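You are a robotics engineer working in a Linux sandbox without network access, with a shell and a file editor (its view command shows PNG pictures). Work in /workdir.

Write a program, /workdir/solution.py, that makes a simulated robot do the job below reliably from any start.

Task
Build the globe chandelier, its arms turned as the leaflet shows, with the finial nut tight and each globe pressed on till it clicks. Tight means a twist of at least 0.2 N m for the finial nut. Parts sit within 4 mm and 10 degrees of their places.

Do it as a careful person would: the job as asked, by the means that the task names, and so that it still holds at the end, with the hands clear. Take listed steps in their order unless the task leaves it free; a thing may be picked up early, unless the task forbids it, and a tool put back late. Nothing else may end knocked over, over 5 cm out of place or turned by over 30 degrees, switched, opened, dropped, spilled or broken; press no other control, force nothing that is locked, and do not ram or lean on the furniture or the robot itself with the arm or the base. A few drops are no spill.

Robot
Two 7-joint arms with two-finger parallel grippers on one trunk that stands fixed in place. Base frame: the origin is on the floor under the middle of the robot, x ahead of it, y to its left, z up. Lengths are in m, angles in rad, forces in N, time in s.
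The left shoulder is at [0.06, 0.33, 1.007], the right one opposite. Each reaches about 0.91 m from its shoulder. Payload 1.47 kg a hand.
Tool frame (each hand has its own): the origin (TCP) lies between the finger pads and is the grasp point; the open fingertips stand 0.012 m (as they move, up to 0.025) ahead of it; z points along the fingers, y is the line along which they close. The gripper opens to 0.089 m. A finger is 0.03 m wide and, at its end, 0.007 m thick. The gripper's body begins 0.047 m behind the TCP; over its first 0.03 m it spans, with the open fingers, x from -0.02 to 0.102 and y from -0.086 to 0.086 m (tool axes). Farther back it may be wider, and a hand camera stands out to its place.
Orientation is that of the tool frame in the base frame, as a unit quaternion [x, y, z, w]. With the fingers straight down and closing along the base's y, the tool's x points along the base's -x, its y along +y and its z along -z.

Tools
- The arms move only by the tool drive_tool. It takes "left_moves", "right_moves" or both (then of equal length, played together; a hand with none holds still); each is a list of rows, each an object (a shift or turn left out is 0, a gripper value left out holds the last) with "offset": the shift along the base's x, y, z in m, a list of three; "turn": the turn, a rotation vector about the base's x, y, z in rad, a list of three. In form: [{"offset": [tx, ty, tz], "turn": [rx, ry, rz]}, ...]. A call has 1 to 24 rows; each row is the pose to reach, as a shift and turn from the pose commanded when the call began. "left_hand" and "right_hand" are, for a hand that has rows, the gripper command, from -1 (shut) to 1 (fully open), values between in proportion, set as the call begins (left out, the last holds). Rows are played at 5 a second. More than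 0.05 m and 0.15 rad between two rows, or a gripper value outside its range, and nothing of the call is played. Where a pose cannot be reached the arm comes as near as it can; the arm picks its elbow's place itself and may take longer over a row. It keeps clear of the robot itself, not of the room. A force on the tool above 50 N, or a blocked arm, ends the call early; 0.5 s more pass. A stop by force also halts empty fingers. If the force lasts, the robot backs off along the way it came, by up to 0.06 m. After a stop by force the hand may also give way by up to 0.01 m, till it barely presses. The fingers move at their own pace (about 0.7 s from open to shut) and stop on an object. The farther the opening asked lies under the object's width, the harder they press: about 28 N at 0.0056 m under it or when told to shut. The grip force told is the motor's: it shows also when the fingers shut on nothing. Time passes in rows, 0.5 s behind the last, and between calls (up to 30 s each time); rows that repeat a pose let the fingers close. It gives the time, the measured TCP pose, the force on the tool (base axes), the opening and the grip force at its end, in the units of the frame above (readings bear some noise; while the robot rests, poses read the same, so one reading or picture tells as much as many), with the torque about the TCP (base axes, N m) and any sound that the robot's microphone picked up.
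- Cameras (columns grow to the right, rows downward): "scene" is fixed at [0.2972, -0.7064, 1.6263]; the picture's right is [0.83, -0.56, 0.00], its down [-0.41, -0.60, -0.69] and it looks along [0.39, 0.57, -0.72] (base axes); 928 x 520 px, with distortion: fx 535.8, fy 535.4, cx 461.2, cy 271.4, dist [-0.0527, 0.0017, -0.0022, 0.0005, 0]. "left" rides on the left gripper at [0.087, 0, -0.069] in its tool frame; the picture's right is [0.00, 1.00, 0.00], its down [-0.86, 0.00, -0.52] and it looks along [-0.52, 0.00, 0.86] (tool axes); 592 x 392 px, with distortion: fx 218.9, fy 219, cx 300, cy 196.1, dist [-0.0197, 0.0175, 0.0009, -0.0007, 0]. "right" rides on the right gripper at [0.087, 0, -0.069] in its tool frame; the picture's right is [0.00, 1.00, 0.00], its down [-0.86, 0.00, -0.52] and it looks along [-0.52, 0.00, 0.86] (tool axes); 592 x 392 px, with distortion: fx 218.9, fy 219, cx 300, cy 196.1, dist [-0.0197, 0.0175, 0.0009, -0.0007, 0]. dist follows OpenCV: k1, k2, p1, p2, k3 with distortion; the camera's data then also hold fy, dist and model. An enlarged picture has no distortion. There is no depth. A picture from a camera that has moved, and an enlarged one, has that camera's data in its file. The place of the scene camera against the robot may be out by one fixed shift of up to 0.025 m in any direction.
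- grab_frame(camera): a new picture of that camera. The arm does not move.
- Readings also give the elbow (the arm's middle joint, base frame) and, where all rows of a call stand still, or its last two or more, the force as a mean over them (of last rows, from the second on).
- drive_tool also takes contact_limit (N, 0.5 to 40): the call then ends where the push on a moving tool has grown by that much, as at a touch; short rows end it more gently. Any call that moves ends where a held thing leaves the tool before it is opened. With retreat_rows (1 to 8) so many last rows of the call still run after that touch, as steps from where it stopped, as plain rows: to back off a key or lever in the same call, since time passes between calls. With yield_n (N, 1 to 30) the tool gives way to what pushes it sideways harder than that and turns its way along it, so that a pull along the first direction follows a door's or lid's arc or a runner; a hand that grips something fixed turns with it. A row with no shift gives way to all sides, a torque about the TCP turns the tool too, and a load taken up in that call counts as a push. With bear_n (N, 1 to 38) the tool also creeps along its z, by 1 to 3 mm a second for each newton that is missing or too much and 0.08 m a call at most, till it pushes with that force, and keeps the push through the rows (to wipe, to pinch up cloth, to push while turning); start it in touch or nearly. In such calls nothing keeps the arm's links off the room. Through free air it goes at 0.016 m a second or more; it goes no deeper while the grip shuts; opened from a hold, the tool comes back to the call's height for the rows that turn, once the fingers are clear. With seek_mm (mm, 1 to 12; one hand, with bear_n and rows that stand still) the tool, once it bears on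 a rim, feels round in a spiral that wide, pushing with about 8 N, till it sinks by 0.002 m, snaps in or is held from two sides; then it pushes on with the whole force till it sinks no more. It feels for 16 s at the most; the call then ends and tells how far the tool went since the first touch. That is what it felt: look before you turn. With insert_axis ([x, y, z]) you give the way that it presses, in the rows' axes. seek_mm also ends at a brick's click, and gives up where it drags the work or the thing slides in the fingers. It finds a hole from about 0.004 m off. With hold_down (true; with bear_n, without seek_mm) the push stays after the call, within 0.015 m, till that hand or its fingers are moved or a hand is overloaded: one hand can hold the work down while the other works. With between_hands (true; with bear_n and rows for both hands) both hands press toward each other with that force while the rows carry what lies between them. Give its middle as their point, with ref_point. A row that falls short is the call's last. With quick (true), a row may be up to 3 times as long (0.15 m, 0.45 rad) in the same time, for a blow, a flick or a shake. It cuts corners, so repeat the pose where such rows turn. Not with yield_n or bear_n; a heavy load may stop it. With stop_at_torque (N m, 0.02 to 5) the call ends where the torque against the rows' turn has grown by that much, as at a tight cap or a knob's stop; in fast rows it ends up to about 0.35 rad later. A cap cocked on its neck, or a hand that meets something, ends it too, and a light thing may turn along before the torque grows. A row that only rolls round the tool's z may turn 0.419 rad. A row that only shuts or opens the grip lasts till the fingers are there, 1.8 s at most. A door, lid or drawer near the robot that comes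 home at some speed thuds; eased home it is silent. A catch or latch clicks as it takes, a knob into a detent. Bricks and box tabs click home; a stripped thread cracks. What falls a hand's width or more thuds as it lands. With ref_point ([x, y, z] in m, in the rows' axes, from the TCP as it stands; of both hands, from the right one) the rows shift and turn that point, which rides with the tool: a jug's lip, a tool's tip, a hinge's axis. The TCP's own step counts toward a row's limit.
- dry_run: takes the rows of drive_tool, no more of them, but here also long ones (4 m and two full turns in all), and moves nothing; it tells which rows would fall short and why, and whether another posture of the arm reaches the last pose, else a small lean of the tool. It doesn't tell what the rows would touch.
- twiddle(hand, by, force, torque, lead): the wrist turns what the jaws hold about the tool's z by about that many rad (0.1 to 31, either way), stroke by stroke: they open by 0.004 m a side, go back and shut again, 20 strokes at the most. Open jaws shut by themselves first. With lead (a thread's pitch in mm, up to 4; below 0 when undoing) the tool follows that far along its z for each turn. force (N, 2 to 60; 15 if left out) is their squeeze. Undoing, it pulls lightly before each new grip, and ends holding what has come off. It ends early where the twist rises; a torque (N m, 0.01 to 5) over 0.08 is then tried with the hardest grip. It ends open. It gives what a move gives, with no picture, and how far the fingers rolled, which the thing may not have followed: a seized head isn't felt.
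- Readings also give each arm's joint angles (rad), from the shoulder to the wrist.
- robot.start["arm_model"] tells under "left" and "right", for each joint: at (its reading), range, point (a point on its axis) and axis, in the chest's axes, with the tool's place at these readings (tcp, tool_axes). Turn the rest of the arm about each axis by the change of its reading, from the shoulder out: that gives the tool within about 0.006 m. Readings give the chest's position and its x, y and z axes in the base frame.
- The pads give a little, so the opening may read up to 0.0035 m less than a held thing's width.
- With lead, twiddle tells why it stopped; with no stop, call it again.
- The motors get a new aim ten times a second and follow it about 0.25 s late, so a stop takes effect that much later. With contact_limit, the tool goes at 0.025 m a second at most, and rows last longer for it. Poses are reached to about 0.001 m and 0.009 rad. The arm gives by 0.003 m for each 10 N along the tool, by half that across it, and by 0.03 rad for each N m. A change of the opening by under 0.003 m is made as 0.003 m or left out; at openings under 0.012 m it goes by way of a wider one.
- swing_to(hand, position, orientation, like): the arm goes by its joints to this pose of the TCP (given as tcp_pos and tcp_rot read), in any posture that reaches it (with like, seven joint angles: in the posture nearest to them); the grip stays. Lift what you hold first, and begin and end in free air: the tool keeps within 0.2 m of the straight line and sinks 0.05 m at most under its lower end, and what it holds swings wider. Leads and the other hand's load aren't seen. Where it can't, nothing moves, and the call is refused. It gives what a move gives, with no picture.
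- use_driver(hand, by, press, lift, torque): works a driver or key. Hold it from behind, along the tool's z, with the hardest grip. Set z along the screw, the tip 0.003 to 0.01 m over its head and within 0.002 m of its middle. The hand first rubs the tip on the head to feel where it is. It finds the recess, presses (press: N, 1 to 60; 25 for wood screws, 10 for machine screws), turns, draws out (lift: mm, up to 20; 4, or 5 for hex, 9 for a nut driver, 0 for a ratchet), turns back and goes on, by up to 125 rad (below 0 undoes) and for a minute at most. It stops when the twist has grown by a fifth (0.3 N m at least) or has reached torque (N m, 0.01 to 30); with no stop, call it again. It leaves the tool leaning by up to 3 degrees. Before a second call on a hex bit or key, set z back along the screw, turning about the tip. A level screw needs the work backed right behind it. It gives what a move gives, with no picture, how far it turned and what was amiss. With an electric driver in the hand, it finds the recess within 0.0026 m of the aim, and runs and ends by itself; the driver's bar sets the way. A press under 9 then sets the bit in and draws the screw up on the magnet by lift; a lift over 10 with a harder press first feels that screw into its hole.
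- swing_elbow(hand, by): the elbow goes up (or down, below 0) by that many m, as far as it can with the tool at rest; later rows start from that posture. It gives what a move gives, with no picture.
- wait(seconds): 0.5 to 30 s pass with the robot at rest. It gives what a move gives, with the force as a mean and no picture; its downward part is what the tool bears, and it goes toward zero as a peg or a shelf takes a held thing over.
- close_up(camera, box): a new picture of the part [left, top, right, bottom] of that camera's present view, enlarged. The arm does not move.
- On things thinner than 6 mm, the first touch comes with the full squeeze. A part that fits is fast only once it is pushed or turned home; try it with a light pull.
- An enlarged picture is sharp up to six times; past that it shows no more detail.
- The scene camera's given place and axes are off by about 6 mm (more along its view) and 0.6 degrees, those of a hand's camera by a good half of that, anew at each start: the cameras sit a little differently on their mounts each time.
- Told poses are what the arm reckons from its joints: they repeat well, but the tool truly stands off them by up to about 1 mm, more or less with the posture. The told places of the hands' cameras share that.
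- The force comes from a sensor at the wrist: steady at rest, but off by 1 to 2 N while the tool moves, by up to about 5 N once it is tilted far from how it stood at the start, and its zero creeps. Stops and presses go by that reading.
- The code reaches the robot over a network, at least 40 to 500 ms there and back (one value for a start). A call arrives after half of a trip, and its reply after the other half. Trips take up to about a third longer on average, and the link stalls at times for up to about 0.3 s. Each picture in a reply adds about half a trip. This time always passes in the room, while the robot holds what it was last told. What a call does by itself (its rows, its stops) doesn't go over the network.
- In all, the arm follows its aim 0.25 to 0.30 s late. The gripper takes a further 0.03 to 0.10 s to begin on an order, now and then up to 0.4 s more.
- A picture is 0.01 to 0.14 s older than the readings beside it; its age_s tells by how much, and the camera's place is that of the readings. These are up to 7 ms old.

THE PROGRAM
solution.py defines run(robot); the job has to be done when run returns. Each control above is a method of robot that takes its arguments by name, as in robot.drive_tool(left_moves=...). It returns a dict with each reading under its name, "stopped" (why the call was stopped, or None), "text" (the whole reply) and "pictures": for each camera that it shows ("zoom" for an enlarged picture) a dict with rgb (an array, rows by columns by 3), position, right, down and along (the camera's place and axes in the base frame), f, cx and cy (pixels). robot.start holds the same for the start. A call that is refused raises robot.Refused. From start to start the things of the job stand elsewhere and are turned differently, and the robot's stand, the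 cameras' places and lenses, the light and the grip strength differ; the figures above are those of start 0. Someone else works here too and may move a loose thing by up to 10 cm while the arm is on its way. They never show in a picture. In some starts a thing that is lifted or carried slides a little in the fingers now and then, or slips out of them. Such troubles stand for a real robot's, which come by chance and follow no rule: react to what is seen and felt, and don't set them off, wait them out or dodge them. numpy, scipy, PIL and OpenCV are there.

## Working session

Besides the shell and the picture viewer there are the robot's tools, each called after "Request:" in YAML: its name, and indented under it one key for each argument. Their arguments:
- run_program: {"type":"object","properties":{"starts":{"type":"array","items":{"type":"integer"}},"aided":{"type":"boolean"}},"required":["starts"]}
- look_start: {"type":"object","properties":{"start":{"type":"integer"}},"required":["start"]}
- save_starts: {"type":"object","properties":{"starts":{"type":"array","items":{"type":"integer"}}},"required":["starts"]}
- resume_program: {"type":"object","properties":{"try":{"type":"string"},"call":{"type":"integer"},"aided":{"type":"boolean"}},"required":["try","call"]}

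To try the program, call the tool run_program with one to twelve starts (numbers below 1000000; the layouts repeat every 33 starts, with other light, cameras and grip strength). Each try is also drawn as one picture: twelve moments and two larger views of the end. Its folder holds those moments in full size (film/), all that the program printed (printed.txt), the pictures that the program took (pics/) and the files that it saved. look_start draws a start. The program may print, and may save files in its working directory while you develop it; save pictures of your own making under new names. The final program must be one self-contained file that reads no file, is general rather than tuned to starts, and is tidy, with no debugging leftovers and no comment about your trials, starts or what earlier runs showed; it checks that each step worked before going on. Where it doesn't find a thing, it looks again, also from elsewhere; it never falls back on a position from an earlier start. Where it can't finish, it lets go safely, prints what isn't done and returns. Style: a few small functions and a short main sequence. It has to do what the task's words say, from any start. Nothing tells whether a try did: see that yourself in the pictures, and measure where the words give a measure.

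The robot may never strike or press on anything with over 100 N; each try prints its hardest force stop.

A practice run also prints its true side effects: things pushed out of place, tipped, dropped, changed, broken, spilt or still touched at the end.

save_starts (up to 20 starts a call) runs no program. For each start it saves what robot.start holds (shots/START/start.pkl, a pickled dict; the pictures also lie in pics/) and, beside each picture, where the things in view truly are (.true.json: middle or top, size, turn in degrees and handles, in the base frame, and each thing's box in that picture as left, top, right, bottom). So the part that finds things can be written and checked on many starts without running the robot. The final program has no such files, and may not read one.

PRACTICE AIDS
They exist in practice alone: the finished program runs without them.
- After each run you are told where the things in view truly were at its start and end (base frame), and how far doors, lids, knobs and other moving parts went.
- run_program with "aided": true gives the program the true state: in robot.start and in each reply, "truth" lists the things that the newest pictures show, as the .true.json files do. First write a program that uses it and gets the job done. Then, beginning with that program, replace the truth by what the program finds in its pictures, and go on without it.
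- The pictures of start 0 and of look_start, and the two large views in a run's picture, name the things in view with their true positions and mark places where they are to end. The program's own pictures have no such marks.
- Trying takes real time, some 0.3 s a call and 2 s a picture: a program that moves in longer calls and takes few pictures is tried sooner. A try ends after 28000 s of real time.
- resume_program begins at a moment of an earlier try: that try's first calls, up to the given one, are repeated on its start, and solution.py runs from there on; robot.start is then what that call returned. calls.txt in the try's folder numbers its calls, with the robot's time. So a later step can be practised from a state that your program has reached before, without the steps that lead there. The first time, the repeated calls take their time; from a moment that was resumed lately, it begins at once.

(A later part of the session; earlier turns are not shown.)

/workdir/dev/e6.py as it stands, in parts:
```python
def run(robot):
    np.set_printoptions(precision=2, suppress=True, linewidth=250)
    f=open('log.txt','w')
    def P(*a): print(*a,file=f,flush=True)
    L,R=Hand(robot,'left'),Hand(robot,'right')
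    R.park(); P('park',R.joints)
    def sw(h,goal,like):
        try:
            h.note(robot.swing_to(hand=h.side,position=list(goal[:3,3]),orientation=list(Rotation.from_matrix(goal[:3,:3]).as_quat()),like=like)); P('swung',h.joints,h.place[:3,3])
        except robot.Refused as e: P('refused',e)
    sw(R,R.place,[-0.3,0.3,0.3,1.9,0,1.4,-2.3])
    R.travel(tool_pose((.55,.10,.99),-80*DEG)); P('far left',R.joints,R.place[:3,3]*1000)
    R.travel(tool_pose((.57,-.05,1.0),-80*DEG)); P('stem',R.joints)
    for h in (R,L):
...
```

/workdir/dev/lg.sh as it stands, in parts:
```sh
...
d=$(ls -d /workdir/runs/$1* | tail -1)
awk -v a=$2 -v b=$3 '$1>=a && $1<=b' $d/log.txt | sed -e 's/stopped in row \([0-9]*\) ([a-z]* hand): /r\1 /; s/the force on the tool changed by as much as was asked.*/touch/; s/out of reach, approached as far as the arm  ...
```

```bash
cd /workdir && cat src/d_steps.py
```

```text
# ---------------------------------------------------------------- the chandelier

SPOT = pose((0.57, -0.05, TABLE), 100 * DEG * UP)     # where both hands reach it; x along the long arm


class Chandelier:
    """The stem's pose and the parts that are on it, each with its pose on the stem."""

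    def __init__(self):
        self.place, self.parts = None, []

    def pieces(self):
        if self.place is None:
            return []
        return [moved(piece, self.place @ seat) for part, seat in [(STEM, pose())] + self.parts for piece in part.shape]

    def core(self):
        """The stem with the hubs, sleeves and nut that are on it."""
        stacked = [(part, seat) for part, seat in self.parts if part is not GLOBE]
        top = max([0.06] + [seat[2, 3] + part.height for part, seat in stacked])
        rings = [moved(piece, seat) for part, seat in stacked for piece in (hub_shape() if part.reach else part.shape)]
        return replace(STEM, shape=stem_shape(top * 1000) + rings)

    def check(self, hand):
        """Measure where it stands."""
        place = hand.measure(self.core(), self.place, (0.008, 0.008), (0.003, 0.003, 0.0007, 0, 0, 1.5 * DEG))
        if place is None:
            raise Trouble("the stem is not where it stood")
        self.place = pose((*place[:2, 3], TABLE), bearing(place[:3, 0]) * UP)
        return place


# ---------------------------------------------------------------- finding and picking up

def lookouts(hand, part):
    """Tool poses from which to look over the table, the most promising first."""
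    home = 0.1 if part is STEM else 0.33
    return [tool_pose((x, y * hand.sign, 1.03), yaw * DEG * hand.sign, lean * DEG)
            for x, y, yaw, lean in ((0.61, home, 15, 10), (0.6, 0.5, 45, 0), (0.58, 0.08, 15, 10),
                                    (0.62, 0.33, 110, 0), (0.55, 0.3, 180, 0))]


def find(hand, part, chandelier):
    """Look for a loose part.  Returns its pose and a map of the room round it."""
    for lookout in lookouts(hand, part):
        hand.travel(lookout)
        view = hand.overview(chandelier.pieces())
        guesses = spot(view, part)
        if part is GLOBE:
            guesses.sort(key=lambda guess: -guess[1, 3])
        for guess in guesses:
            span = (0.018, 0.018, 0, 0, 0, 4 * DEG if part.reach else 0)
            spread = (0.02, 0.02, 0.008 if part is GLOBE else 0.002, 0, 0, 5 * span[5])
            place = hand.measure(part, guess, span, spread)
            if place is not None:
                return place, room_plan(view, part, place)
    raise Trouble(f"the {part.name} is nowhere to be seen")


def grip_pose(part, place, lean=0.0):
    """The tool pose that holds a part; the camera lies on the side of the part's -x."""
    x, z = part.grip
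    return place @ tool_pose((x, 0, z - 0.012 + 0.011 * abs(np.sin(lean))), 0, lean) @ pose((0, 0, -0.012))


def turned_for_room(part, place, room, yaws):
    """The pose of a round part, turned to the first of the yaws that leaves the fingers most room."""
    fingers = block((-0.015, 0, 0.015), np.outer((-1, 1), part.opening / 2 + np.array([0.004, 0.014])).ravel(), (0,))
    options = [pose(place[:3, 3], yaw * UP) for yaw in yaws]
    return max(options, key=lambda option: np.minimum(room_at(room, moved(fingers, option)), 0.02).sum())


def take(hand, part, place, lean=0.0):
    """Come down on a part, shut the fingers on it and lift it clear."""
    hand.release(part.opening)
    hand.travel(pose(0.02 * place[:3, 0]) @ grip_pose(part, place, lean) @ pose((0, 0, -0.08)))
    span = (0.008, 0.008, 0, 0, 0, 2 * DEG if part.reach else 0)
    place = hand.measure(part, place, span, (0.005, 0.005, 0.001, 0, 0, 2 * span[5]))
    if place is None:
        raise Trouble(f"the {part.name} has been moved")
    grasp = grip_pose(part, place, lean)
    hand.go(grasp @ pose((0, 0, -0.05)))
    if not hand.move(grasp, contact_limit=5):
        hand.grip(0)
        hand.load, hand.hold = part, inv(hand.place) @ place
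        if holds(hand):
            hand.move(raised(hand.place, 0.08), step=0.015)
    if not holds(hand):
        hand.release(part.opening)
        hand.go(grasp @ pose((0, 0, -0.08)))
        raise Trouble(f"the {part.name} is not in the fingers")


def holds(hand):
    return hand.load is not None and abs(hand.gap - 2 * hand.load.radius) < 0.004


def set_down(hand, position):
    """Stand the held part on the table."""
    part, held = hand.load, hand.place @ hand.hold
    goal = pose(position - held[:3, 3]) @ hand.place
    hand.go(raised(goal, hand.place[2, 3] - goal[2, 3]))
    hand.go(raised(goal, 0.015))
    hand.move(raised(goal, -0.003), step=0.003, contact_limit=3)
    hand.release(part.opening)
    hand.go(hand.place @ pose((0, 0, -0.08)))


def fetch(hand, part, place, room):
    """Bring a part that lies too far out for an upright grip to a free place nearer by."""
    outward = bearing(place[:3, 3] - hand.shoulder)
    if part.reach:
        part, place = replace(part, grip=(0, 0.0275), radius=0.016, opening=0.055), place @ pose(rotation=np.pi * UP)
    else:
        place = turned_for_room(part, place, room, outward + np.array([180, 160, 200, 140, 220]) * DEG)
    spine = np.outer(np.linspace(-1, 1, 15) * part.reach, place[:3, 0])
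    clear = np.minimum(room_at(room, PLAN[..., None, :] + spine).min(-1), 0.055)
    cost = norm(PLAN - place[:3, 3], axis=-1) - 20 * clear + (hand.distance(PLAN) > 0.67) * 10
    take(hand, part, place, -30 * DEG)
    set_down(hand, PLAN.reshape(-1, 3)[cost.argmin()])


def pick_up(hand, part, chandelier):
    for _ in range(3):
        place, room = find(hand, part, chandelier)
        if not part.reach:
            yaws = (90, 120, 60, 150, 30) if part is GLOBE else (-90, -60, -75, -45, -30, 90, 60, 75, 45, 30)
            place = turned_for_room(part, place, room, np.array(yaws) * DEG)
        if hand.distance(grip_pose(part, place)[:3, 3]) < 0.7:
            return take(hand, part, place)
        fetch(hand, part, place, room)
    raise Trouble(f"the {part.name} is out of reach")


# ---------------------------------------------------------------- the steps

def bring_stem(hand, chandelier):
    """Slide the stem, which is too heavy to lift, to where both hands reach all of it."""
    stem, _ = find(hand, STEM, chandelier)
    stem = hand.measure(STEM, stem, (0.004, 0.004, 0, 0, 0, 30 * DEG), (0.005, 0.005, 0.002, 0, 0, 1))
    hand.release(0.05)
    for back in (0.1, 0.06):
        if stem is None:
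            raise Trouble("the stem has been moved")
        yaw = wrap(bearing(stem[:3, 1]) + 5 * DEG, 60 * DEG) - 5 * DEG
        grasp = tool_pose((*stem[:2, 3], TABLE + 0.11), yaw, 50 * DEG)
        if back == 0.1:
            hand.travel(grasp @ pose((0, 0, -back)))
            stem = hand.measure(STEM, stem, (0.008, 0.008, 0, 0, 0, 30 * DEG), (0.005, 0.005, 0.002, 0, 0, 1))
    hand.go(grasp @ pose((0, 0, -0.06)))
    unloaded = hand.force[2]
    if not hand.move(grasp, contact_limit=6):
        hand.grip(0)
    if abs(hand.gap - 0.0145) < 0.003:
        lift = 0.0
        while unloaded - hand.force[2] < 9 and lift < 0.015:
            hand.shift(0.0015 * UP)
            lift += 0.0015
        goal = tool_pose((*SPOT[:2, 3], hand.place[2, 3]), bearing(-SPOT[:3, 1]), 50 * DEG)
        hand.move(goal, step=0.008)
        hand.shift(-lift * UP)
    arrived = norm((hand.place - SPOT)[:2, 3]) < 0.01
    hand.release(0.05)
    hand.go(hand.place @ pose((0, 0, -0.08)))
    stem = hand.measure(STEM, SPOT, (0.01, 0.01, 0, 0, 0, 12 * DEG), (0.005, 0.005, 0.002, 0, 0, 0.2))
    if stem is None or not arrived:
        raise Trouble("the stem did not come along")
    chandelier.place = pose((*stem[:2, 3], TABLE), bearing(stem[:3, 0]) * UP)


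def calibrate(hand, chandelier):
    """Find how the camera sits on the hand by rolling the wrist above the bare stem."""
    stem, views = chandelier.place, []
    outward = bearing(stem[:3, 3] - hand.shoulder)
    position = stem[:3, 3] + (TRAVEL - TABLE) * UP - 0.04 * heading(outward)
    hand.release(0.089)
    for twist in (45, 135, 225, 315):
        hand.travel(tool_pose(position, outward + twist * DEG * hand.sign))
        views += hand.close_ups(STEM, stem, 0.008)
    spread = [0.005, 0.005, 0, 0.003, 0.003, 0.1] + [0.003] * 3 + [0.007] * 3
    x, _ = refine(views, STEM.shape[:1], stem, np.zeros(12), spread, (10, 6, 3, 2))
    x, match = refine(views, STEM.shape, stem, x, spread, (8, 5, 3, 2, 1.5, 1.5))
    if match < STEM.match:
        raise Trouble("the stem is not where it stood")
    hand.fix = hand.fix + x[6:]
    chandelier.place = pose(moved(x[:3], stem), (bearing(stem[:3, 0]) + x[5]) * UP)
    hand.park()


def check_hold(hand):
    """Measure how the part sits in the fingers."""
    part, swivel = hand.load, 0 if hand.load is GLOBE else 1
    spread = (0.003, 0.0005, 0.002, 0.5 * DEG * swivel, 3 * DEG * swivel, 0.5 * DEG if part.reach else 0)
    span = (0.006, 0, 0.006, 0, 5 * DEG if part.reach else 0)
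    place = hand.measure(part, hand.place @ hand.hold, span, spread) if holds(hand) else None
    if place is None:
        raise Trouble(f"the {part.name} does not sit right in the fingers")
    hand.hold = inv(hand.place) @ place


def look_past_load(hand, hover):
    """Carry the part near its hovering pose, to where it doesn't hide what lies under that."""
    tool = hover @ inv(hand.hold)
    yaw = attitude(tool)[1]
    sides = (0.045, -0.045) if hand.load.reach else (0,)
    spots = [hover[:3, 3] + 0.03 * heading(yaw) + side * heading(yaw + np.pi / 2) for side in sides]
    hand.travel(tool_pose((*min(spots, key=hand.distance)[:2], tool[2, 3] + 0.012), yaw))


def lower(hand, hover, depth):
    """Lower the held part from its hovering pose till it touches or is that deep.  Returns the depth."""
    start = hover @ inv(hand.hold)
    hand.go(start)
    hand.go(start)
    hand.move(raised(start, -depth), step=0.004, contact_limit=5)
    return start[2, 3] - hand.place[2, 3]


def stack(hand, chandelier, part, height, angle):
    """Put an arm, a sleeve or the nut on the stem."""
    if hand.load is not part:
        pick_up(hand, part, chandelier)
    angle = angle + np.pi if part.reach else -np.pi
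    look_past_load(hand, chandelier.place @ pose(0.195 * UP, angle * UP))
    stem = chandelier.check(hand)
    check_hold(hand)
    hover, seat = (stem @ pose(z * UP, angle * UP) for z in (0.195, height))
    depth = min(0.195 - height + 0.002, 0.082 if part is SLEEVE else 1)
    reached = lower(hand, hover, depth)
    if reached < (0.0065 if part is NUT else depth - 0.005):
        hand.go(hover @ inv(hand.hold))
        raise Trouble(f"the {part.name} did not go on")
    if part is NUT:
        tighten(hand)
    hand.release(part.opening)
    hand.go(raised(hand.place, TRAVEL - hand.place[2, 3]))
    place = hand.measure(part, seat, (0, 0, 0.008, 0, 0, 3 * DEG if part.reach else 0),
                         (0.0005, 0.0005, 0.005, 0, 0, 4 * DEG if part.reach else 0))
    if place is None or abs(place[2, 3] - seat[2, 3]) > 0.003:
        raise Trouble(f"the {part.name} is not on its seat")
    chandelier.parts.append((part, inv(stem) @ place))
    hand.park()


def tighten(hand):
    for _ in range(6):
        if hand.note(hand.robot.twiddle(hand=hand.side, by=31, force=15, torque=0.4, lead=1.25)):
            return
    raise Trouble("the finial nut does not get tight")


def sockets(chandelier):
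    """Poses of the six sockets on the stem, lowest first, each with its x toward the stem."""
    return [seat @ pose(rotation=side * UP) @ pose((-part.reach, 0, 0))
            for part, seat in chandelier.parts if part.reach for side in (0, np.pi)]


def set_globe(hand, chandelier, socket):
    """Stand a globe on the peg of a socket."""
    if hand.load is not GLOBE:
        pick_up(hand, GLOBE, chandelier)
    place = chandelier.place @ socket
    if abs(wrap(hand.twist(grip_pose(GLOBE, place)))) < 25 * DEG:
        place = place @ pose(rotation=-45 * DEG * UP)
    look_past_load(hand, raised(place, 0.046))
    place = hand.measure(SOCKET, place, (0.012, 0.012), (0.008, 0.008, 0.001))
    if place is None:
        raise Trouble("the socket is not where it was")
    check_hold(hand)
    hover = raised(place, 0.046)
    if lower(hand, hover, 0.02) < 0.008:
        hand.go(hover @ inv(hand.hold))
        raise Trouble("the globe did not go on")
    hand.release(GLOBE.opening)
    hand.go(raised(hand.place, 0.05))
    if hand.measure(GLOBE, raised(place, 0.027), (0, 0, 0.01), (0.001, 0.001, 0.008)) is None:
        raise Trouble("the globe is not on its peg")
    chandelier.parts.append((GLOBE, inv(chandelier.place) @ raised(place, 0.024)))


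def touch_globe(hand, globe):
    """Rest the shut fingertips on top of a globe."""
    top = globe[:3, 3] + (GLOBE.height + 0.025) * UP
    tool = tool_pose(top, bearing(top - hand.shoulder) + 90 * DEG * hand.sign)
    hand.release(0)
    hand.travel(raised(tool, 0.014), 1.015)
    hand.move(raised(tool, -0.003), step=0.003, contact_limit=3)


def press_globe(hand):
    """Push on till the globe clicks."""
    rest, pushed = hand.force[2], 0.0
    while not hand.clicked and hand.force[2] - rest < 38 and pushed < 0.04:
        hand.shift(-0.002 * UP)
        pushed += 0.002
    clicked = hand.clicked
    hand.shift((pushed - 0.004) * UP)
    return clicked


def press_globes(left, right, chandelier):
    globes = [chandelier.place @ seat for part, seat in chandelier.parts if part is GLOBE]
    for hand, globe in zip((left, right), globes):
        touch_globe(hand, globe)
    left.shift(-0.004 * UP)
    print("click", press_globe(right), press_globe(left))
    left.shift(0.02 * UP)
    right.shift(0.02 * UP)
    left.park()
    for globe in globes[2:]:
        touch_globe(right, globe)
        print("click", press_globe(right))
        right.shift(0.015 * UP)


def persist(step, *arguments):
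    for tries_left in range(5, -1, -1):
        try:
            return step(*arguments)
        except Trouble as trouble:
            print("trouble:", trouble)
            hand = arguments[0]
            if hand.load and not holds(hand):
                hand.release(hand.load.opening)
            if not tries_left:
                raise


def run(robot):
    left, right, chandelier = Hand(robot, "left"), Hand(robot, "right"), Chandelier()
    try:
        right.park()
        persist(bring_stem, left, chandelier)
        for hand in (left, right):
            persist(calibrate, hand, chandelier)
        for part, height, angle in STACK:
            persist(stack, left if part.reach else right, chandelier, part, height, angle)
        for socket in sockets(chandelier):
            persist(set_globe, right, chandelier, socket)
        press_globes(left, right, chandelier)
        right.park()
    except Trouble as trouble:
        print("Not done:", trouble)
```

View /workdir/start0/pics/000_scene.png

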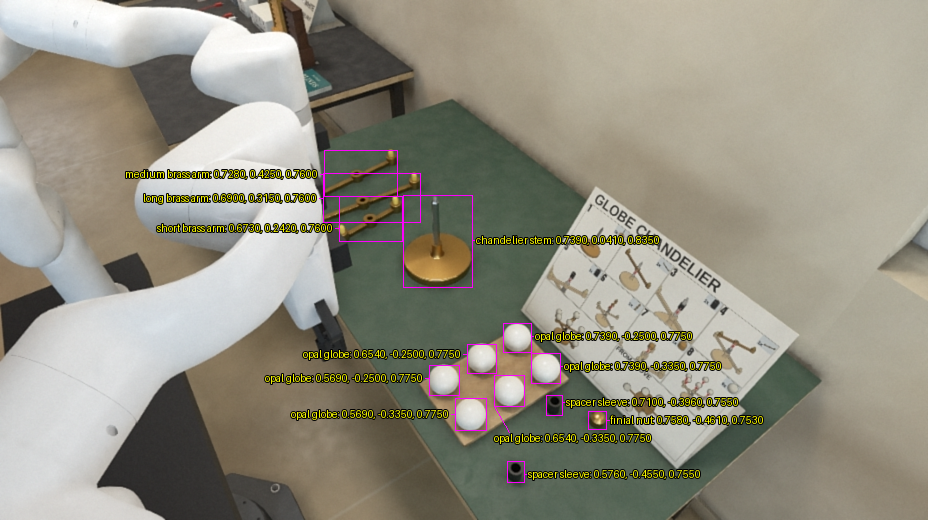

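```bash
cd /workdir && sed -i "s/    R.park(); P('park',R.joints)\$/    L.park(); R.park(); P('park',R.joints)/" dev/e6.py && sed -n 1,8p dev/e6.py && cat src/[abc]*.py dev/e6.py > solution.py && ls runs/010_start0 && nproc && free -g
```

```text
def run(robot):
    np.set_printoptions(precision=2, suppress=True, linewidth=250)
    f=open('log.txt','w')
    def P(*a): print(*a,file=f,flush=True)
    L,R=Hand(robot,'left'),Hand(robot,'right')
    L.park(); R.park(); P('park',R.joints)
    def sw(h,goal,like):
        try:
calls.txt
film
film.png
fits.pkl
log.txt
pics
printed.txt
solution.py
2
               total        used        free      shared  buff/cache   available
Mem:               3           0           3           0           0           3
Swap:              0           0           0
```

Request:
run_program:
  starts: [0]
  aided: true

```text
start 0: the program ran to its end; ended at 148 s after 95 calls; force stops 0; side effects: none; picture: runs/012_start0/film.png
truly, at the start (base frame, m): chandelier stem middle [0.739, 0.041, 0.835], turned -73.0 degrees; long brass arm middle [0.69, 0.315, 0.76], turned -2.0 degrees; spacer sleeve middle [0.576, -0.455, 0.755], turned -101.0 degrees; medium brass arm middle [0.728, 0.425, 0.76], turned 7.0 degrees; spacer sleeve middle [0.71, -0.396, 0.755], turned -92.0 degrees; short brass arm middle [0.673, 0.242, 0.76], turned 8.0 degrees; opal globe middle [0.569, -0.25, 0.775], turned -90.0 degrees; opal globe middle [0.654, -0.25, 0.775], turned -90.0 degrees; opal globe middle [0.739, -0.25, 0.775], turned -90.0 degrees; opal globe middle [0.569, -0.335, 0.775], turned -90.0 degrees; opal globe middle [0.654, -0.335, 0.775], turned -90.0 degrees; opal globe middle [0.739, -0.335, 0.775],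 turned -90.0 degrees; finial nut middle [0.758, -0.461, 0.753], turned -103.0 degrees
truly, at the end (base frame, m): chandelier stem middle [0.739, 0.041, 0.835], turned -73.0 degrees; long brass arm middle [0.69, 0.315, 0.76], turned -2.0 degrees; spacer sleeve middle [0.576, -0.455, 0.755], turned -101.0 degrees; medium brass arm middle [0.728, 0.425, 0.76], turned 7.0 degrees; spacer sleeve middle [0.71, -0.396, 0.755], turned -92.0 degrees; short brass arm middle [0.673, 0.242, 0.76], turned 8.0 degrees; opal globe middle [0.569, -0.25, 0.775], turned -90.0 degrees; opal globe middle [0.654, -0.25, 0.775], turned -90.0 degrees; opal globe middle [0.739, -0.25, 0.775], turned -90.0 degrees; opal globe middle [0.569, -0.335, 0.775], turned -90.0 degrees; opal globe middle [0.654, -0.335, 0.775], turned -90.0 degrees; opal globe middle [0.739, -0.335, 0.775], turned -90.0 degrees; finial nut middle [0.758, -0.461, 0.753], turned -103.0 degrees; leaflet middle [0.902, -0.393, 0.873], turned -90.0 degrees
```

```bash
cd /workdir && cat runs/012_start0/log.txt | sed 's/  */ /g'
```

```text
park [ 1.15 -0.55 -0.98 2.1 -0.46 1.39 -2.03]
swung [-0.01 -0.26 -0.06 2.13 -0.02 1.28 -2.41] [ 0.46 -0.36 1.03]
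far left [ 0.56 0.7 0.29 1. -0.19 1.46 -0.94] [550.2 99.6 991.2]
stem [ 0.29 0.38 0.27 1.46 -0.1 1.31 -1.17]
big [30. 0. 0.] err [-0.1 0. -0.3] [-0.09 0.07 -0. ]
big [-30. 0. 0.] err [-0.1 0.4 -0.8] [-0.07 -0.09 -0. ]
big [0. 0. 0.] err [ 0.2 0.4 -0.4] [-0.09 0.07 -0. ]
big [30. 0. 0.] err [0.1 0.1 0.3] [-0.09 0.07 -0. ]
big [-30. 0. 0.] err [ 0.1 0.3 -0.9] [-0.07 -0.09 -0. ]
big [ 0. 30. 0.] err [ 0. 0.2 -0.8] [-0.09 0.07 -0. ]
big [ 0. -30. 0.] err [ 0.1 0.8 -0.1] [0.07 0.09 0. ]
big [ 0. -30. 0.] err [ 0.2 0.2 -0.4] [0. 0. 0.]
big [ 0. 30. 0.] err [0.2 1. 0.2] [-0.07 -0.09 -0. ]
up [ 0. 0. 20.] err [0.3 0.5 0.2] [0. 0. 0.]
down [ 0. 0. -5.] err [ 0.3 0.2 -0.4] [-0.09 0.07 -0. ]
down [ 0. 0. -5.] err [ 0.3 0.4 -0.1] [-0.09 0.07 -0. ]
down [ 0. 0. -5.] err [ 0.2 0.6 -0.5] [-0.09 0.07 -0. ]
down [ 0. 0. -5.] err [ 0.3 0.6 -0.7] [-0.09 0.07 -0. ]
up [ 0. 0. 20.] err [-0.1 0.5 -0.5] [-0.09 0.07 -0. ]
down [ 0. 0. -5.] err [0.3 0.5 0.6] [-0.09 0.07 -0. ]
down [ 0. 0. -5.] err [ 0.4 0.5 -0.2] [-0.09 0.07 -0. ]
down [ 0. 0. -5.] err [ 0.2 0.6 -0.1] [-0.09 0.07 -0. ]
down [ 0. 0. -5.] err [0.3 0.8 0.1] [-0.09 0.07 -0. ]
up [ 0. 0. 20.] err [0.1 0.5 0.1] [0. 0. 0.]
down cl [ 0. 0. -20.] err [ 0.3 0.3 -0. ] [-0.09 0.07 -0. ]
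small [0.3 0. 0. ] err [ 0. 0.3 -0. ] [-0.09 0.07 -0. ]
small [0.3 0. 0. ] err [-0.3 0.3 -0. ] [-0.09 0.07 -0. ]
small [0.3 0. 0. ] err [ 0.2 -0.2 0.2] [-0.09 0.07 -0. ]
small [0.3 0. 0. ] err [-0.2 -0.1 -0. ] [-0.09 0.07 -0. ]
small [0.3 0. 0. ] err [ 0.3 0.9 -0.1] [-0.09 0.07 -0. ]
small [0.3 0. 0. ] err [ 0. 0.8 -0.2] [-0.09 0.07 -0. ]
small [-0.3 0. 0. ] err [ 0.3 0.8 -0.2] [-0.09 0.07 -0. ]
small [-0.3 0. 0. ] err [ 0.6 0.8 -0.2] [-0.09 0.07 -0. ]
small [-0.3 0. 0. ] err [ 0.1 -0.2 -0.3] [-0.09 0.07 -0. ]
small [-0.3 0. 0. ] err [ 0.4 -0.1 -0.1] [-0.09 0.07 -0. ]
still [0. 0. 0.] err [ 0.4 -0.1 -0.1] [-0.09 0.07 -0. ]
still [0. 0. 0.] err [ 0.4 -0.1 -0.1] [-0.09 0.07 -0. ]
still [0. 0. 0.] err [ 0.4 -0.1 -0.1] [-0.09 0.07 -0. ]
park [-0.07 -0.26 -0.01 2.13 0. 1.27 -2.44]
[ 0.21 0.4 0.42 1.46 -0.16 1.32 2.39]
big [30. 0. 0.] err [-0.7 -0.2 -0.5] [ 0.07 0.09 -0.16]
big [-30. 0. 0.] err [-0.1 -0.2 -0.3] [-0.07 -0.09 0. ]
big [0. 0. 0.] err [-0.4 0.6 0.1] [ 0.01 -0.16 0. ]
big [30. 0. 0.] err [-0.7 0.1 -1.1] [ 0.01 -0.16 0. ]
big [-30. 0. 0.] err [-0.5 0.4 -0.7] [ 0.01 -0.16 0. ]
big [ 0. 30. 0.] err [-0.6 -0.1 -0.1] [-0.06 -0.25 0. ]
big [ 0. -30. 0.] err [-0.4 -0.1 0.1] [ 0.01 -0.16 0. ]
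big [ 0. -30. 0.] err [-0.5 -0.2 -0.2] [ 0.01 -0.16 0. ]
big [ 0. 30. 0.] err [-1.1 -0.4 0.1] [-0.06 -0.25 -0.16]
up [ 0. 0. 20.] err [-0.6 0. -0.5] [ 0.01 -0.16 0. ]
down [ 0. 0. -5.] err [-0.3 -0.2 0.1] [ 0.01 -0.16 0. ]
down [ 0. 0. -5.] err [-0.5 -0.3 -0.2] [ 0.01 -0.16 0. ]
down [ 0. 0. -5.] err [-0.4 -0.4 -0.4] [ 0.01 -0.16 0. ]
down [ 0. 0. -5.] err [ 0.1 -0.1 -0.9] [ 0.01 -0.16 0. ]
up [ 0. 0. 20.] err [-0.4 0.1 -0.7] [ 0.01 -0.16 0. ]
down [ 0. 0. -5.] err [ 0.2 -0.1 -0.1] [ 0.01 -0.16 0. ]
down [ 0. 0. -5.] err [-0.6 -0.2 -0.7] [ 0.01 -0.16 0. ]
down [ 0. 0. -5.] err [ 0. -0.4 -0.1] [ 0.01 -0.16 0. ]
down [ 0. 0. -5.] err [-0.3 -0.5 -0.1] [ 0.01 -0.16 0. ]
up [ 0. 0. 20.] err [-0.8 0. -0.5] [ 0.01 -0.16 0. ]
down cl [ 0. 0. -20.] err [-0.3 -0.3 -0.2] [ 0.01 -0.16 0. ]
small [0.3 0. 0. ] err [-0.6 -0.4 -0.1] [ 0.01 -0.16 0. ]
small [0.3 0. 0. ] err [-0.9 -0.4 -0.1] [ 0.01 -0.16 0. ]
small [0.3 0. 0. ] err [ 0.4 0. -0.2] [ 0.01 -0.16 0. ]
small [0.3 0. 0. ] err [ 0. 0. -0.2] [ 0.01 -0.16 0. ]
small [0.3 0. 0. ] err [-0.3 0. -0.2] [ 0.01 -0.16 0. ]
small [0.3 0. 0. ] err [-0.6 0. -0.2] [ 0.01 -0.16 0. ]
small [-0.3 0. 0. ] err [-0.3 0. -0.2] [ 0.01 -0.16 0. ]
small [-0.3 0. 0. ] err [ 0. 0. -0.2] [ 0.01 -0.16 0. ]
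small [-0.3 0. 0. ] err [ 0.3 0. -0.2] [ 0.01 -0.16 0. ]
small [-0.3 0. 0. ] err [ 0.6 0. -0.2] [ 0.01 -0.16 0. ]
still [0. 0. 0.] err [ 0.6 0. -0.2] [ 0.01 -0.16 0. ]
still [0. 0. 0.] err [ 0.6 0. -0.2] [ 0.01 -0.16 0. ]
still [0. 0. 0.] err [ 0.6 0. -0.2] [ 0.01 -0.16 0. ]
(0.63, 0, 1.015) [ 0.43 0.79 0.22 0.77 -0.15 1.6 -0.99] [ 630.1 -0.5 1015.4]
(0.68, -0.09, 0.97) [ 0.27 0.77 0.2 0.93 -0.14 1.45 -1.14] [680.2 -90.4 970. ]
(0.46, -0.01, 0.97) [ 0.36 0.15 0.33 1.85 -0.06 1.15 -0.86] [460.6 -10.1 970.6]
(0.6, -0.2, 0.9) [ 0.1 0.35 0.15 1.79 -0.06 1. -1.3 ] [ 600. -200.1 899.8]
```

```bash
cd /workdir
grep -n "lower" runs/010_start0/log.txt | sed -e 's/stopped in row \([0-9]*\) ([a-z]* hand): /r\1 /; s/the force on the tool changed by as much as was asked.*/touch/; s/  */ /g' | cut -c1-200; grep -v "^[0-9]* [0-9]*s   " runs/010_start0/log.txt | cut -c1-200 | head -90
```

```text
75:96 154s l lower<stack [0.5611 0.0325 0.963 ] y-80 l0.2 F [0.1, -0.7, -2.0] T [0.3, 0.07, 0.0] g 0.0121 q7 2.29 
76:97 155s l lower<stack [0.5614 0.0323 0.9629] y-80 l0.5 F [0.3, -0.6, -2.0] T [0.28, 0.07, 0.0] g 0.0121 q7 2.29 
77:98 158s l lower<stack [0.5611 0.0328 0.9186] y-80 l0.5 F [-1.0, -0.5, -1.5] T [0.27, -0.02, -0.05] g 0.0121 q7 2.29 STOP r13 touch
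85:107 168s l lower<stack [0.5607 0.0315 0.9625] y-80 l0.3 F [-0.5, -0.8, -1.9] T [0.28, -0.05, 0.0] g 0.0121 q7 2.30 
86:108 169s l lower<stack [0.5605 0.0334 0.9619] y-79 l0.7 F [0.1, -0.7, -1.8] T [0.29, 0.05, -0.01] g 0.0121 q7 2.30 
87:109 175s l lower<stack [0.5606 0.0325 0.8762] y-80 l0.4 F [-1.5, 1.6, -0.6] T [0.19, 0.07, -0.12] g 0.0121 q7 2.29 
88:110 178s l lower<stack [0.5604 0.0324 0.8284] y-80 l0.2 F [-0.3, 2.1, -0.8] T [0.3, 0.02, 0.01] g 0.0121 q7 2.30 STOP r13 touch
111:135 219s r lower<stack [ 0.575 -0.0476 0.9675] y-81 l0.7 F [-0.3, 0.4, 0.5] T [-0.03, -0.01, -0.01] g 0.023 q7 -0.90 
112:136 220s r lower<stack [ 0.5749 -0.047 0.9673] y-80 l0.3 F [0.0, 0.1, 0.0] T [-0.01, 0.01, 0.0] g 0.023 q7 -0.91 
113:137 226s r lower<stack [ 0.5749 -0.0479 0.8851] y-81 l0.6 F [0.3, 0.2, -0.3] T [-0.02, 0.07, -0.01] g 0.023 q7 -0.85 
135:163 266s l lower<stack [ 0.5161 -0.027 0.9613] y-20 l3.3 F [-0.2, -0.6, -1.7] T [0.14, 0.09, -0.01] g 0.0121 q7 -2.64 
136:164 267s l lower<stack [ 0.5161 -0.0271 0.9636] y-20 l3.4 F [-0.1, -0.5, -1.4] T [0.12, 0.12, -0.01] g 0.0121 q7 -2.64 
137:165 270s l lower<stack [ 0.5158 -0.0267 0.9296] y-20 l3.9 F [-0.2, -0.3, -1.5] T [0.14, 0.11, 0.02] g 0.0121 q7 -2.62 STOP r11 touch
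145:174 279s l lower<stack [ 0.5167 -0.0262 0.9628] y-21 l3.6 F [-0.3, -0.3, -1.3] T [0.1, 0.08, 0.0] g 0.0121 q7 -2.64 
146:175 280s l lower<stack [ 0.5164 -0.0274 0.9621] y-20 l3.2 F [-0.4, -0.3, -1.2] T [0.1, 0.07, 0.0] g 0.0121 q7 -2.63 
147:176 282s l lower<stack [ 0.516 -0.0264 0.9441] y-20 l3.6 F [-0.1, -0.7, -1.3] T [0.15, 0.1, -0.01] g 0.0121 q7 -2.62 STOP r7 touch
155:185 292s l lower<stack [ 0.5165 -0.0269 0.9623] y-21 l3.4 F [-0.3, -0.7, -1.3] T [0.14, 0.1, -0.01] g 0.0121 q7 -2.64 
156:186 293s l lower<stack [ 0.5159 -0.0266 0.9633] y-20 l3.7 F [-0.8, -0.7, -1.7] T [0.15, 0.04, -0.01] g 0.0121 q7 -2.62 
157:187 299s l lower<stack [ 0.5156 -0.0264 0.8786] y-20 l3.6 F [-0.2, -0.6, -0.9] T [0.15, 0.08, -0.01] g 0.0121 q7 -2.57 STOP r22 touch
179:211 336s r lower<stack [ 0.5755 -0.0489 0.9697] y-80 l0.4 F [0.6, 0.4, 0.0] T [-0.08, 0.09, 0.01] g 0.0242 q7 -0.87 
180:212 337s r lower<stack [ 0.5748 -0.0472 0.9707] y-80 l0.4 F [0.1, 0.6, 0.0] T [-0.08, 0.03, 0.01] g 0.0242 q7 -0.87 
181:213 341s r lower<stack [ 0.5753 -0.0474 0.9059] y-80 l0.1 F [0.1, 0.4, 0.8] T [-0.07, 0.03, 0.0] g 0.0242 q7 -0.83 STOP r17 touch
203:239 380s l lower<stack [ 0.5427 -0.0754 0.9615] y40 l0.2 F [-0.1, -0.3, -1.2] T [0.01, 0.04, -0.03] g 0.0121 q7 -1.60 
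204:240 381s l lower<stack [ 0.5422 -0.0758 0.9619] y40 l0.1 F [-0.1, -0.8, -0.6] T [0.08, 0.04, -0.02] g 0.0121 q7 -1.60 
205:241 384s l lower<stack [ 0.5424 -0.076 0.928 ] y40 l0.5 F [-1.1, -1.3, 1.0] T [0.07, 0.01, -0.01] g 0.0121 q7 -1.58 STOP r10 touch
261:298 482s r lower<stack [ 0.5758 -0.0468 0.9629] y-80 l0.2 F [0.1, 0.9, -0.8] T [-0.14, 0.04, 0.0] g 0.0269 q7 -0.79 
262:299 483s r lower<stack [ 0.5747 -0.0461 0.9641] y-80 l0.2 F [0.1, 0.8, -0.9] T [-0.12, 0.04, 0.0] g 0.0269 q7 -0.79 
263:300 484s r lower<stack [ 0.5748 -0.0466 0.9572] y-80 l0.4 F [-0.3, 0.9, -0.1] T [-0.1, -0.02, 0.04] g 0.0269 q7 -0.79 STOP r4 touch
271:308 493s r lower<stack [ 0.576 -0.0474 0.9633] y-81 l0.3 F [0.0, 0.7, -0.9] T [-0.14, -0.01, 0.01] g 0.0265 q7 -0.78 
272:309 494s r lower<stack [ 0.574 -0.0457 0.9638] y-81 l0.3 F [-0.2, 0.9, -1.0] T [-0.14, -0.01, -0.01] g 0.0265 q7 -0.78 
273:310 496s r lower<stack [ 0.5744 -0.0463 0.9572] y-81 l0.4 F [0.0, 0.7, 0.3] T [-0.14, -0.07, 0.03] g 0.0265 q7 -0.77 STOP r4 touch
281:318 504s r lower<stack [ 0.5752 -0.0457 0.9636] y-81 l0.3 F [-0.8, 1.0, -0.7] T [-0.13, -0.09, 0.02] g 0.0265 q7 -0.78 
282:319 505s r lower<stack [ 0.5751 -0.0459 0.9638] y-81 l0.1 F [-0.7, 0.7, -1.1] T [-0.12, -0.08, 0.02] g 0.0265 q7 -0.78 
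283:320 506s r lower<stack [ 0.5745 -0.0463 0.9574] y-81 l0.2 F [-0.7, 0.6, -0.1] T [-0.13, 0.06, 0.02] g 0.0265 q7 -0.77 STOP r5 touch
3 4s SPOT stem ['0.738 0.042 0']
5 4s FIT find stem [4, 5] (0.7392 0.0414 0.7403 y-0.0 r0.0 p0.0) q0.66  d [ 1.2 -0.6  0.3] truth [0.739, 0.041] z0.740 y-73 t0
7 4s FIT bring_stem stem [6, 7] (0.7387 0.0416 0.7417 y-12.6 r0.0 p0.0) q0.89  d [-0.5  0.1  1.4] truth [0.739, 0.041] z0.740 y-73 t0
12 13s FIT bring_stem stem [11, 12] (0.7381 0.0414 0.7417 y-12.7 r0.0 p0.0) q0.83  d [-0.5 -0.3  0. ] truth [0.739, 0.041] z0.740 y-73 t0
25 35s FIT bring_stem stem [24, 25] (0.5745 -0.0479 0.7405 y99.4 r0.0 p-0.0) q0.85  d [ 1.2 -4.8  0.5] truth [0.574, -0.049] z0.740 y-80 t0
39 56s CAL [29] [-0.11  0.63 -0.    0.03  0.09  0.15  0.72 -0.12 -1.5   0.12 -0.11 -0.07] q0.87
39 56s CAL [29] [ 0.05  0.8   0.    0.12 -0.09  0.26  0.16 -2.22 -0.49 -0.2  -0.02 -0.01] q0.92
55 83s CAL [45] [ 0.61 -4.06 -0.    0.06 -0.03  0.79 -2.25 -2.12 -6.2  -0.36  0.16  0.16] q0.83
55 83s CAL [45] [ 0.45 -3.74 -0.   -0.07 -0.22 -0.08 -0.77 -2.27 -5.5  -0.42 -0.05  0.01] q0.87
60 96s SPOT long arm ['0.698 0.316 -3', '0.716 0.424 9', '0.760 0.430 6', '0.746 0.314 -3', '0.832 0.312 0', '0.818 0.438 9']
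62 96s FIT find long arm [61, 62] (0.6885 0.3160 0.7409 y-1.6 r0.0 p-0.0) q0.74  d [-9.5 -0.5  0.9] truth [0.69, 0.315] z0.740 y-2 t0
67 104s FIT take long arm [66, 67] (0.6886 0.3159 0.7413 y-1.6 r0.0 p-0.0) q0.82  d [ 0.1 -0.1  0.4] truth [0.69, 0.315] z0.740 y-2 t0
73 116s PRINT trouble: the long arm is not in the fingers
76 119s SPOT long arm ['0.696 0.316 -3', '0.762 0.430 6', '0.718 0.424 6', '0.826 0.438 6', '0.736 0.248 6']
78 119s FIT find long arm [77, 78] (0.6869 0.3162 0.7408 y-2.1 r0.0 p-0.0) q0.74  d [-9.  -0.3  0.8] truth [0.688, 0.315] z0.740 y-2 t0
83 128s FIT take long arm [82, 83] (0.6869 0.3156 0.7412 y-2.2 r0.0 p-0.0) q0.81  d [ 0.  -0.6  0.4] truth [0.688, 0.315] z0.740 y-2 t0
93 149s FIT check stem [92, 93] (0.5739 -0.0475 0.7403 y99.8 r0.0 p-0.0) q0.90  d [0.  3.5 0.3] truth [0.574, -0.049] z0.740 y-80 t0
95 149s FIT check_hold long arm [94, 95] (0.5505 -0.1637 0.9461 y-80.3 r0.1 p0.3) q0.92  d [ 0.3 -1.3 -1. ] truth [0.551, -0.165] z0.943 y-80 t1
99 159s PRINT trouble: the long arm did not go on
104 164s FIT check stem [103, 104] (0.5740 -0.0475 0.7402 y100.0 r0.0 p-0.0) q0.92  d [-0.  -0.1  0.2] truth [0.574, -0.049] z0.740 y-80 t0
106 164s FIT check_hold long arm [105, 106] (0.5474 -0.1646 0.9470 y-80.2 r-0.2 p0.4) q0.90  d [0.5 0.1 1.3] truth [0.548, -0.166] z0.944 y-80 t1
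114 182s FIT stack long arm [113, 114] (0.5741 -0.0475 0.8016 y-79.9 r-0.0 p0.0) q0.68  d [0.  0.1 1.4] truth [0.574, -0.049] z0.800 y-80 t0
119 194s SPOT sleeve ['0.574 -0.448 0', '0.708 -0.396 0']
120 194s FIT find sleeve [120] (0.5769 -0.4536 0.7397 y0.0 r-0.0 p-0.0) q0.97  d [ 2.9 -5.6 -0.3] truth [0.576, -0.455] z0.740 y-101 t0
124 202s FIT take sleeve [124] (0.5772 -0.4550 0.7405 y-90.0 r0.0 p-0.0) q0.99  d [1.4 0.2 0.8] truth [0.576, -0.455] z0.740 y-101 t0
133 216s FIT check stem [132, 133] (0.5756 -0.0474 0.7395 y99.5 r0.0 p-0.0) q0.84  d [-0.1 -1.5 -0.5] truth [0.574, -0.049] z0.740 y-80 t0
134 216s FIT check_hold sleeve [134] (0.5804 -0.0779 0.9490 y-80.0 r0.1 p-0.5) q0.99  d [0.1 0.  1.4] truth [0.579, -0.079] z0.948 y-95 t0
140 228s FIT stack sleeve [140] (0.5749 -0.0476 0.8202 y-80.5 r-0.0 p0.0) q0.79  d [ 0.1 -0.7  0.7] truth [0.574, -0.048] z0.820 y-96 t0
144 236s SPOT medium arm ['0.732 0.426 6', '0.782 0.432 6', '0.834 0.440 9', '0.704 0.246 6', '0.756 0.252 6']
146 236s FIT find medium arm [145, 146] (0.7263 0.4265 0.7413 y7.1 r0.0 p-0.0) q0.92  d [-5.6  1.1  1.3] truth [0.728, 0.425] z0.740 y7 t0
151 245s FIT take medium arm [150, 151] (0.7259 0.4262 0.7412 y7.1 r0.0 p-0.0) q0.82  d [-0.4 -0.3 -0.1] truth [0.728, 0.425] z0.740 y7 t0
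160 261s FIT check stem [159, 160] (0.5735 -0.0478 0.7399 y99.8 r-0.0 p-0.0) q0.76  d [-0.1  2.1 -0.1] truth [0.574, -0.049] z0.740 y-80 t0
162 261s FIT check_hold medium arm [161, 162] (0.6750 -0.0365 0.9438 y-20.6 r0.1 p3.4) q0.90  d [-0.8  0.6 -5.7] truth [0.677, -0.038] z0.934 y-21 t4
166 271s PRINT trouble: the medium arm did not go on
171 275s FIT check stem [170, 171] (0.5733 -0.0478 0.7401 y99.6 r-0.0 p-0.0) q0.79  d [0.  0.2 0.1] truth [0.574, -0.049] z0.740 y-80 t0
173 275s FIT check_hold medium arm [172, 173] (0.6724 -0.0361 0.9437 y-20.2 r0.1 p3.6) q0.89  d [ 0.1 -0.3  1.3] truth [0.675, -0.038] z0.934 y-20 t4
177 284s PRINT trouble: the medium arm did not go on
182 288s FIT check stem [181, 182] (0.5736 -0.0478 0.7399 y99.6 r-0.0 p-0.0) q0.78  d [ 0.  -0.3 -0.1] truth [0.574, -0.049] z0.740 y-80 t0
184 288s FIT check_hold medium arm [183, 184] (0.6737 -0.0359 0.9434 y-20.3 r0.1 p3.4) q0.89  d [ 0.2 -0.1 -0.7] truth [0.676, -0.037] z0.935 y-20 t3
191 303s FIT stack medium arm [190, 191] (0.5733 -0.0477 0.8514 y-20.2 r0.0 p-0.0) q0.79  d [-0.3 -0.1  1.5] truth [0.574, -0.049] z0.850 y-20 t0
195 311s SPOT sleeve ['0.706 -0.396 0', '0.780 -0.646 0']
196 311s FIT find sleeve [196] (0.7105 -0.3953 0.7399 y-0.0 r0.0 p-0.0) q0.96  d [ 4.5  0.7 -0.1] truth [0.71, -0.396] z0.740 y-92 t0
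200 318s FIT take sleeve [200] (0.7107 -0.3959 0.7406 y-90.0 r0.0 p-0.0) q1.00  d [0.6 0.2 0.7] truth [0.71, -0.396] z0.740 y-92 t0
209 332s FIT check stem [208, 209] (0.5752 -0.0474 0.7398 y99.7 r0.0 p-0.0) q0.80  d [ 0.1 -1.6 -0.2] truth [0.574, -0.049] z0.740 y-80 t0
210 332s FIT check_hold sleeve [210] (0.5784 -0.0761 0.9472 y-80.5 r0.3 p0.4) q0.98  d [ 0.2 -0.6 -0.1] truth [0.577, -0.077] z0.946 y-82 t1
216 344s FIT stack sleeve [216] (0.5753 -0.0472 0.8697 y-80.3 r-0.0 p0.0) q0.82  d [-0.2  0.2 -0.1] truth [0.575, -0.048] z0.870 y-82 t0
220 352s SPOT short arm ['0.678 0.242 6', '0.746 0.252 6']
222 352s FIT find short arm [221, 222] (0.6713 0.2427 0.7409 y8.4 r0.0 p-0.0) q0.84  d [-6.6  1.4  0.9] truth [0.673, 0.242] z0.740 y8 t0
227 361s FIT take short arm [226, 227] (0.6713 0.2422 0.7412 y8.5 r0.0 p-0.0) q0.88  d [-0.  -0.4  0.3] truth [0.673, 0.242] z0.740 y8 t0
236 375s FIT check stem [235, 236] (0.5741 -0.0482 0.7395 y100.2 r0.0 p-0.0) q0.72  d [-0.6  1.2 -0.5] truth [0.574, -0.049] z0.740 y-80 t0
238 375s FIT check_hold short arm [237, 238] (0.6009 0.0335 0.9476 y40.3 r0.2 p-0.4) q0.85  d [ 0.   0.7 -0.7] truth [0.602, 0.033] z0.946 y40 t0
245 387s FIT stack short arm [244, 245] (0.5737 -0.0484 0.9013 y40.4 r0.0 p-0.0) q0.94  d [-0.4  0.2  1.8] truth [0.575, -0.049] z0.900 y40 t0
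249 395s SPOT finial nut ['0.756 -0.458 0']
250 395s FIT find finial nut [250] (0.7574 -0.4593 0.7404 y-0.0 r-0.0 p-0.0) q0.99  d [ 1.4 -1.3  0.4] truth [0.758, -0.461] z0.740 y-103 t0
255 407s FIT take finial nut [255] (0.7591 -0.4623 0.7406 y169.5 r-0.0 p-0.0) q0.98  d [-2.2  2.6  0.2] truth [0.758, -0.461] z0.740 y-103 t0
268 432s SPOT finial nut ['0.716 -0.450 0']
269 432s FIT find finial nut [269] (0.7179 -0.4526 0.7400 y-0.0 r0.0 p0.0) q0.98  d [ 1.9 -2.6  0. ] truth [0.718, -0.454] z0.740 y-104 t0
273 440s FIT take finial nut [273] (0.7187 -0.4534 0.7404 y-90.0 r0.0 p0.0) q0.99  d [0.8 0.8 0.4] truth [0.718, -0.454] z0.740 y-104 t0
278 450s PRINT trouble: the right hand was stopped: stopped in row 5 (right hand): the held thing left the tool; the commanded pose is now the measured one
282 456s SPOT finial nut ['0.680 -0.430 0']
283 456s FIT find finial nut [283] (0.6822 -0.4328 0.7394 y0.0 r0.0 p0.0) q0.96  d [ 2.2 -2.8 -0.6] truth [0.683, -0.434] z0.740 y-94 t0
287 464s FIT take finial nut [287] (0.6828 -0.4338 0.7401 y-90.0 r0.0 p0.0) q0.98  d [1.  0.6 0.7] truth [0.683, -0.434] z0.740 y-94 t0
296 478s FIT check stem [295, 296] (0.5755 -0.0472 0.7392 y100.0 r0.0 p0.0) q0.70  d [ 0.8 -1.6 -0.8] truth [0.574, -0.049] z0.740 y-80 t0
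297 478s FIT check_hold finial nut [297] (0.5796 -0.0784 0.9472 y-79.9 r-0.3 p0.0) q0.96  d [0.4 0.1 0.3] truth [0.579, -0.08] z0.947 y-87 t0
301 486s PRINT trouble: the finial nut did not go on
306 489s FIT check stem [305, 306] (0.5752 -0.0472 0.7393 y99.7 r0.0 p0.0) q0.76  d [ 0.   0.3 -0.7] truth [0.574, -0.049] z0.740 y-80 t0
307 489s FIT check_hold finial nut [307] (0.5812 -0.0768 0.9476 y-79.7 r-0.1 p0.0) q0.95  d [ 0.2  0.5 -0.1] truth [0.581, -0.078] z0.947 y-89 t0
311 497s PRINT trouble: the finial nut did not go on
316 500s FIT check stem [315, 316] (0.5753 -0.0471 0.7393 y99.6 r0.0 p0.0) q0.71  d [ 0.1 -0.1 -0.7] truth [0.574, -0.049] z0.740 y-80 t0
317 500s FIT check_hold finial nut [317] (0.5795 -0.0775 0.9466 y-80.3 r0.0 p0.0) q0.95  d [ 0.2 -0.6 -0.5] truth [0.579, -0.079] z0.946 y-91 t0
326 707s FIT stack finial nut [326] (0.5750 -0.0479 0.9181 y-80.4 r-0.0 p-0.0) q0.71  d [ 0.7 -0.4 -1.2] truth [0.574, -0.049] z0.920 y-114 t0
330 716s SPOT globe ['0.660 -0.248 0', '0.658 -0.336 0', '0.570 -0.336 0', '0.746 -0.248 0', '0.572 -0.248 0', '0.744 -0.336 0']
331 716s FIT find globe [331] (0.6504 -0.2496 0.7554 y0.0 r0.0 p-0.0) q1.00  d [-9.6 -1.6 15.4] truth [0.654, -0.25] z0.750 y-90 t0
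336 727s FIT take globe [336] (0.6557 -0.2512 0.7533 y150.0 r0.0 p-0.0) q1.00  d [-5.4 -1.3 -2.1] truth [0.654, -0.25] z0.750 y-90 t0
343 742s REFUSED swing_to it found no way there; nothing moved
343 742s PRINT trouble: the right hand can't get there: it found no way there; nothing moved
345 744s REFUSED swing_to it found no way there; nothing moved
345 744s PRINT trouble: the right hand can't get there: it found no way there; nothing moved
347 745s REFUSED swing_to it found no way there; nothing moved
347 745s PRINT trouble: the right hand can't get there: it found no way there; nothing moved
349 747s REFUSED swing_to it found no way there; nothing moved
349 747s PRINT trouble: the right hand can't get there: it found no way there; nothing moved
351 748s REFUSED swing_to it found no way there; nothing moved
351 748s PRINT trouble: the right hand can't get there: it found no way there; nothing moved
353 750s REFUSED swing_to it found no way there; nothing moved
353 750s PRINT trouble: the right hand can't get there: it found no way there; nothing moved
353 750s PRINT Not done: the right hand can't get there: it found no way there; nothing moved
```

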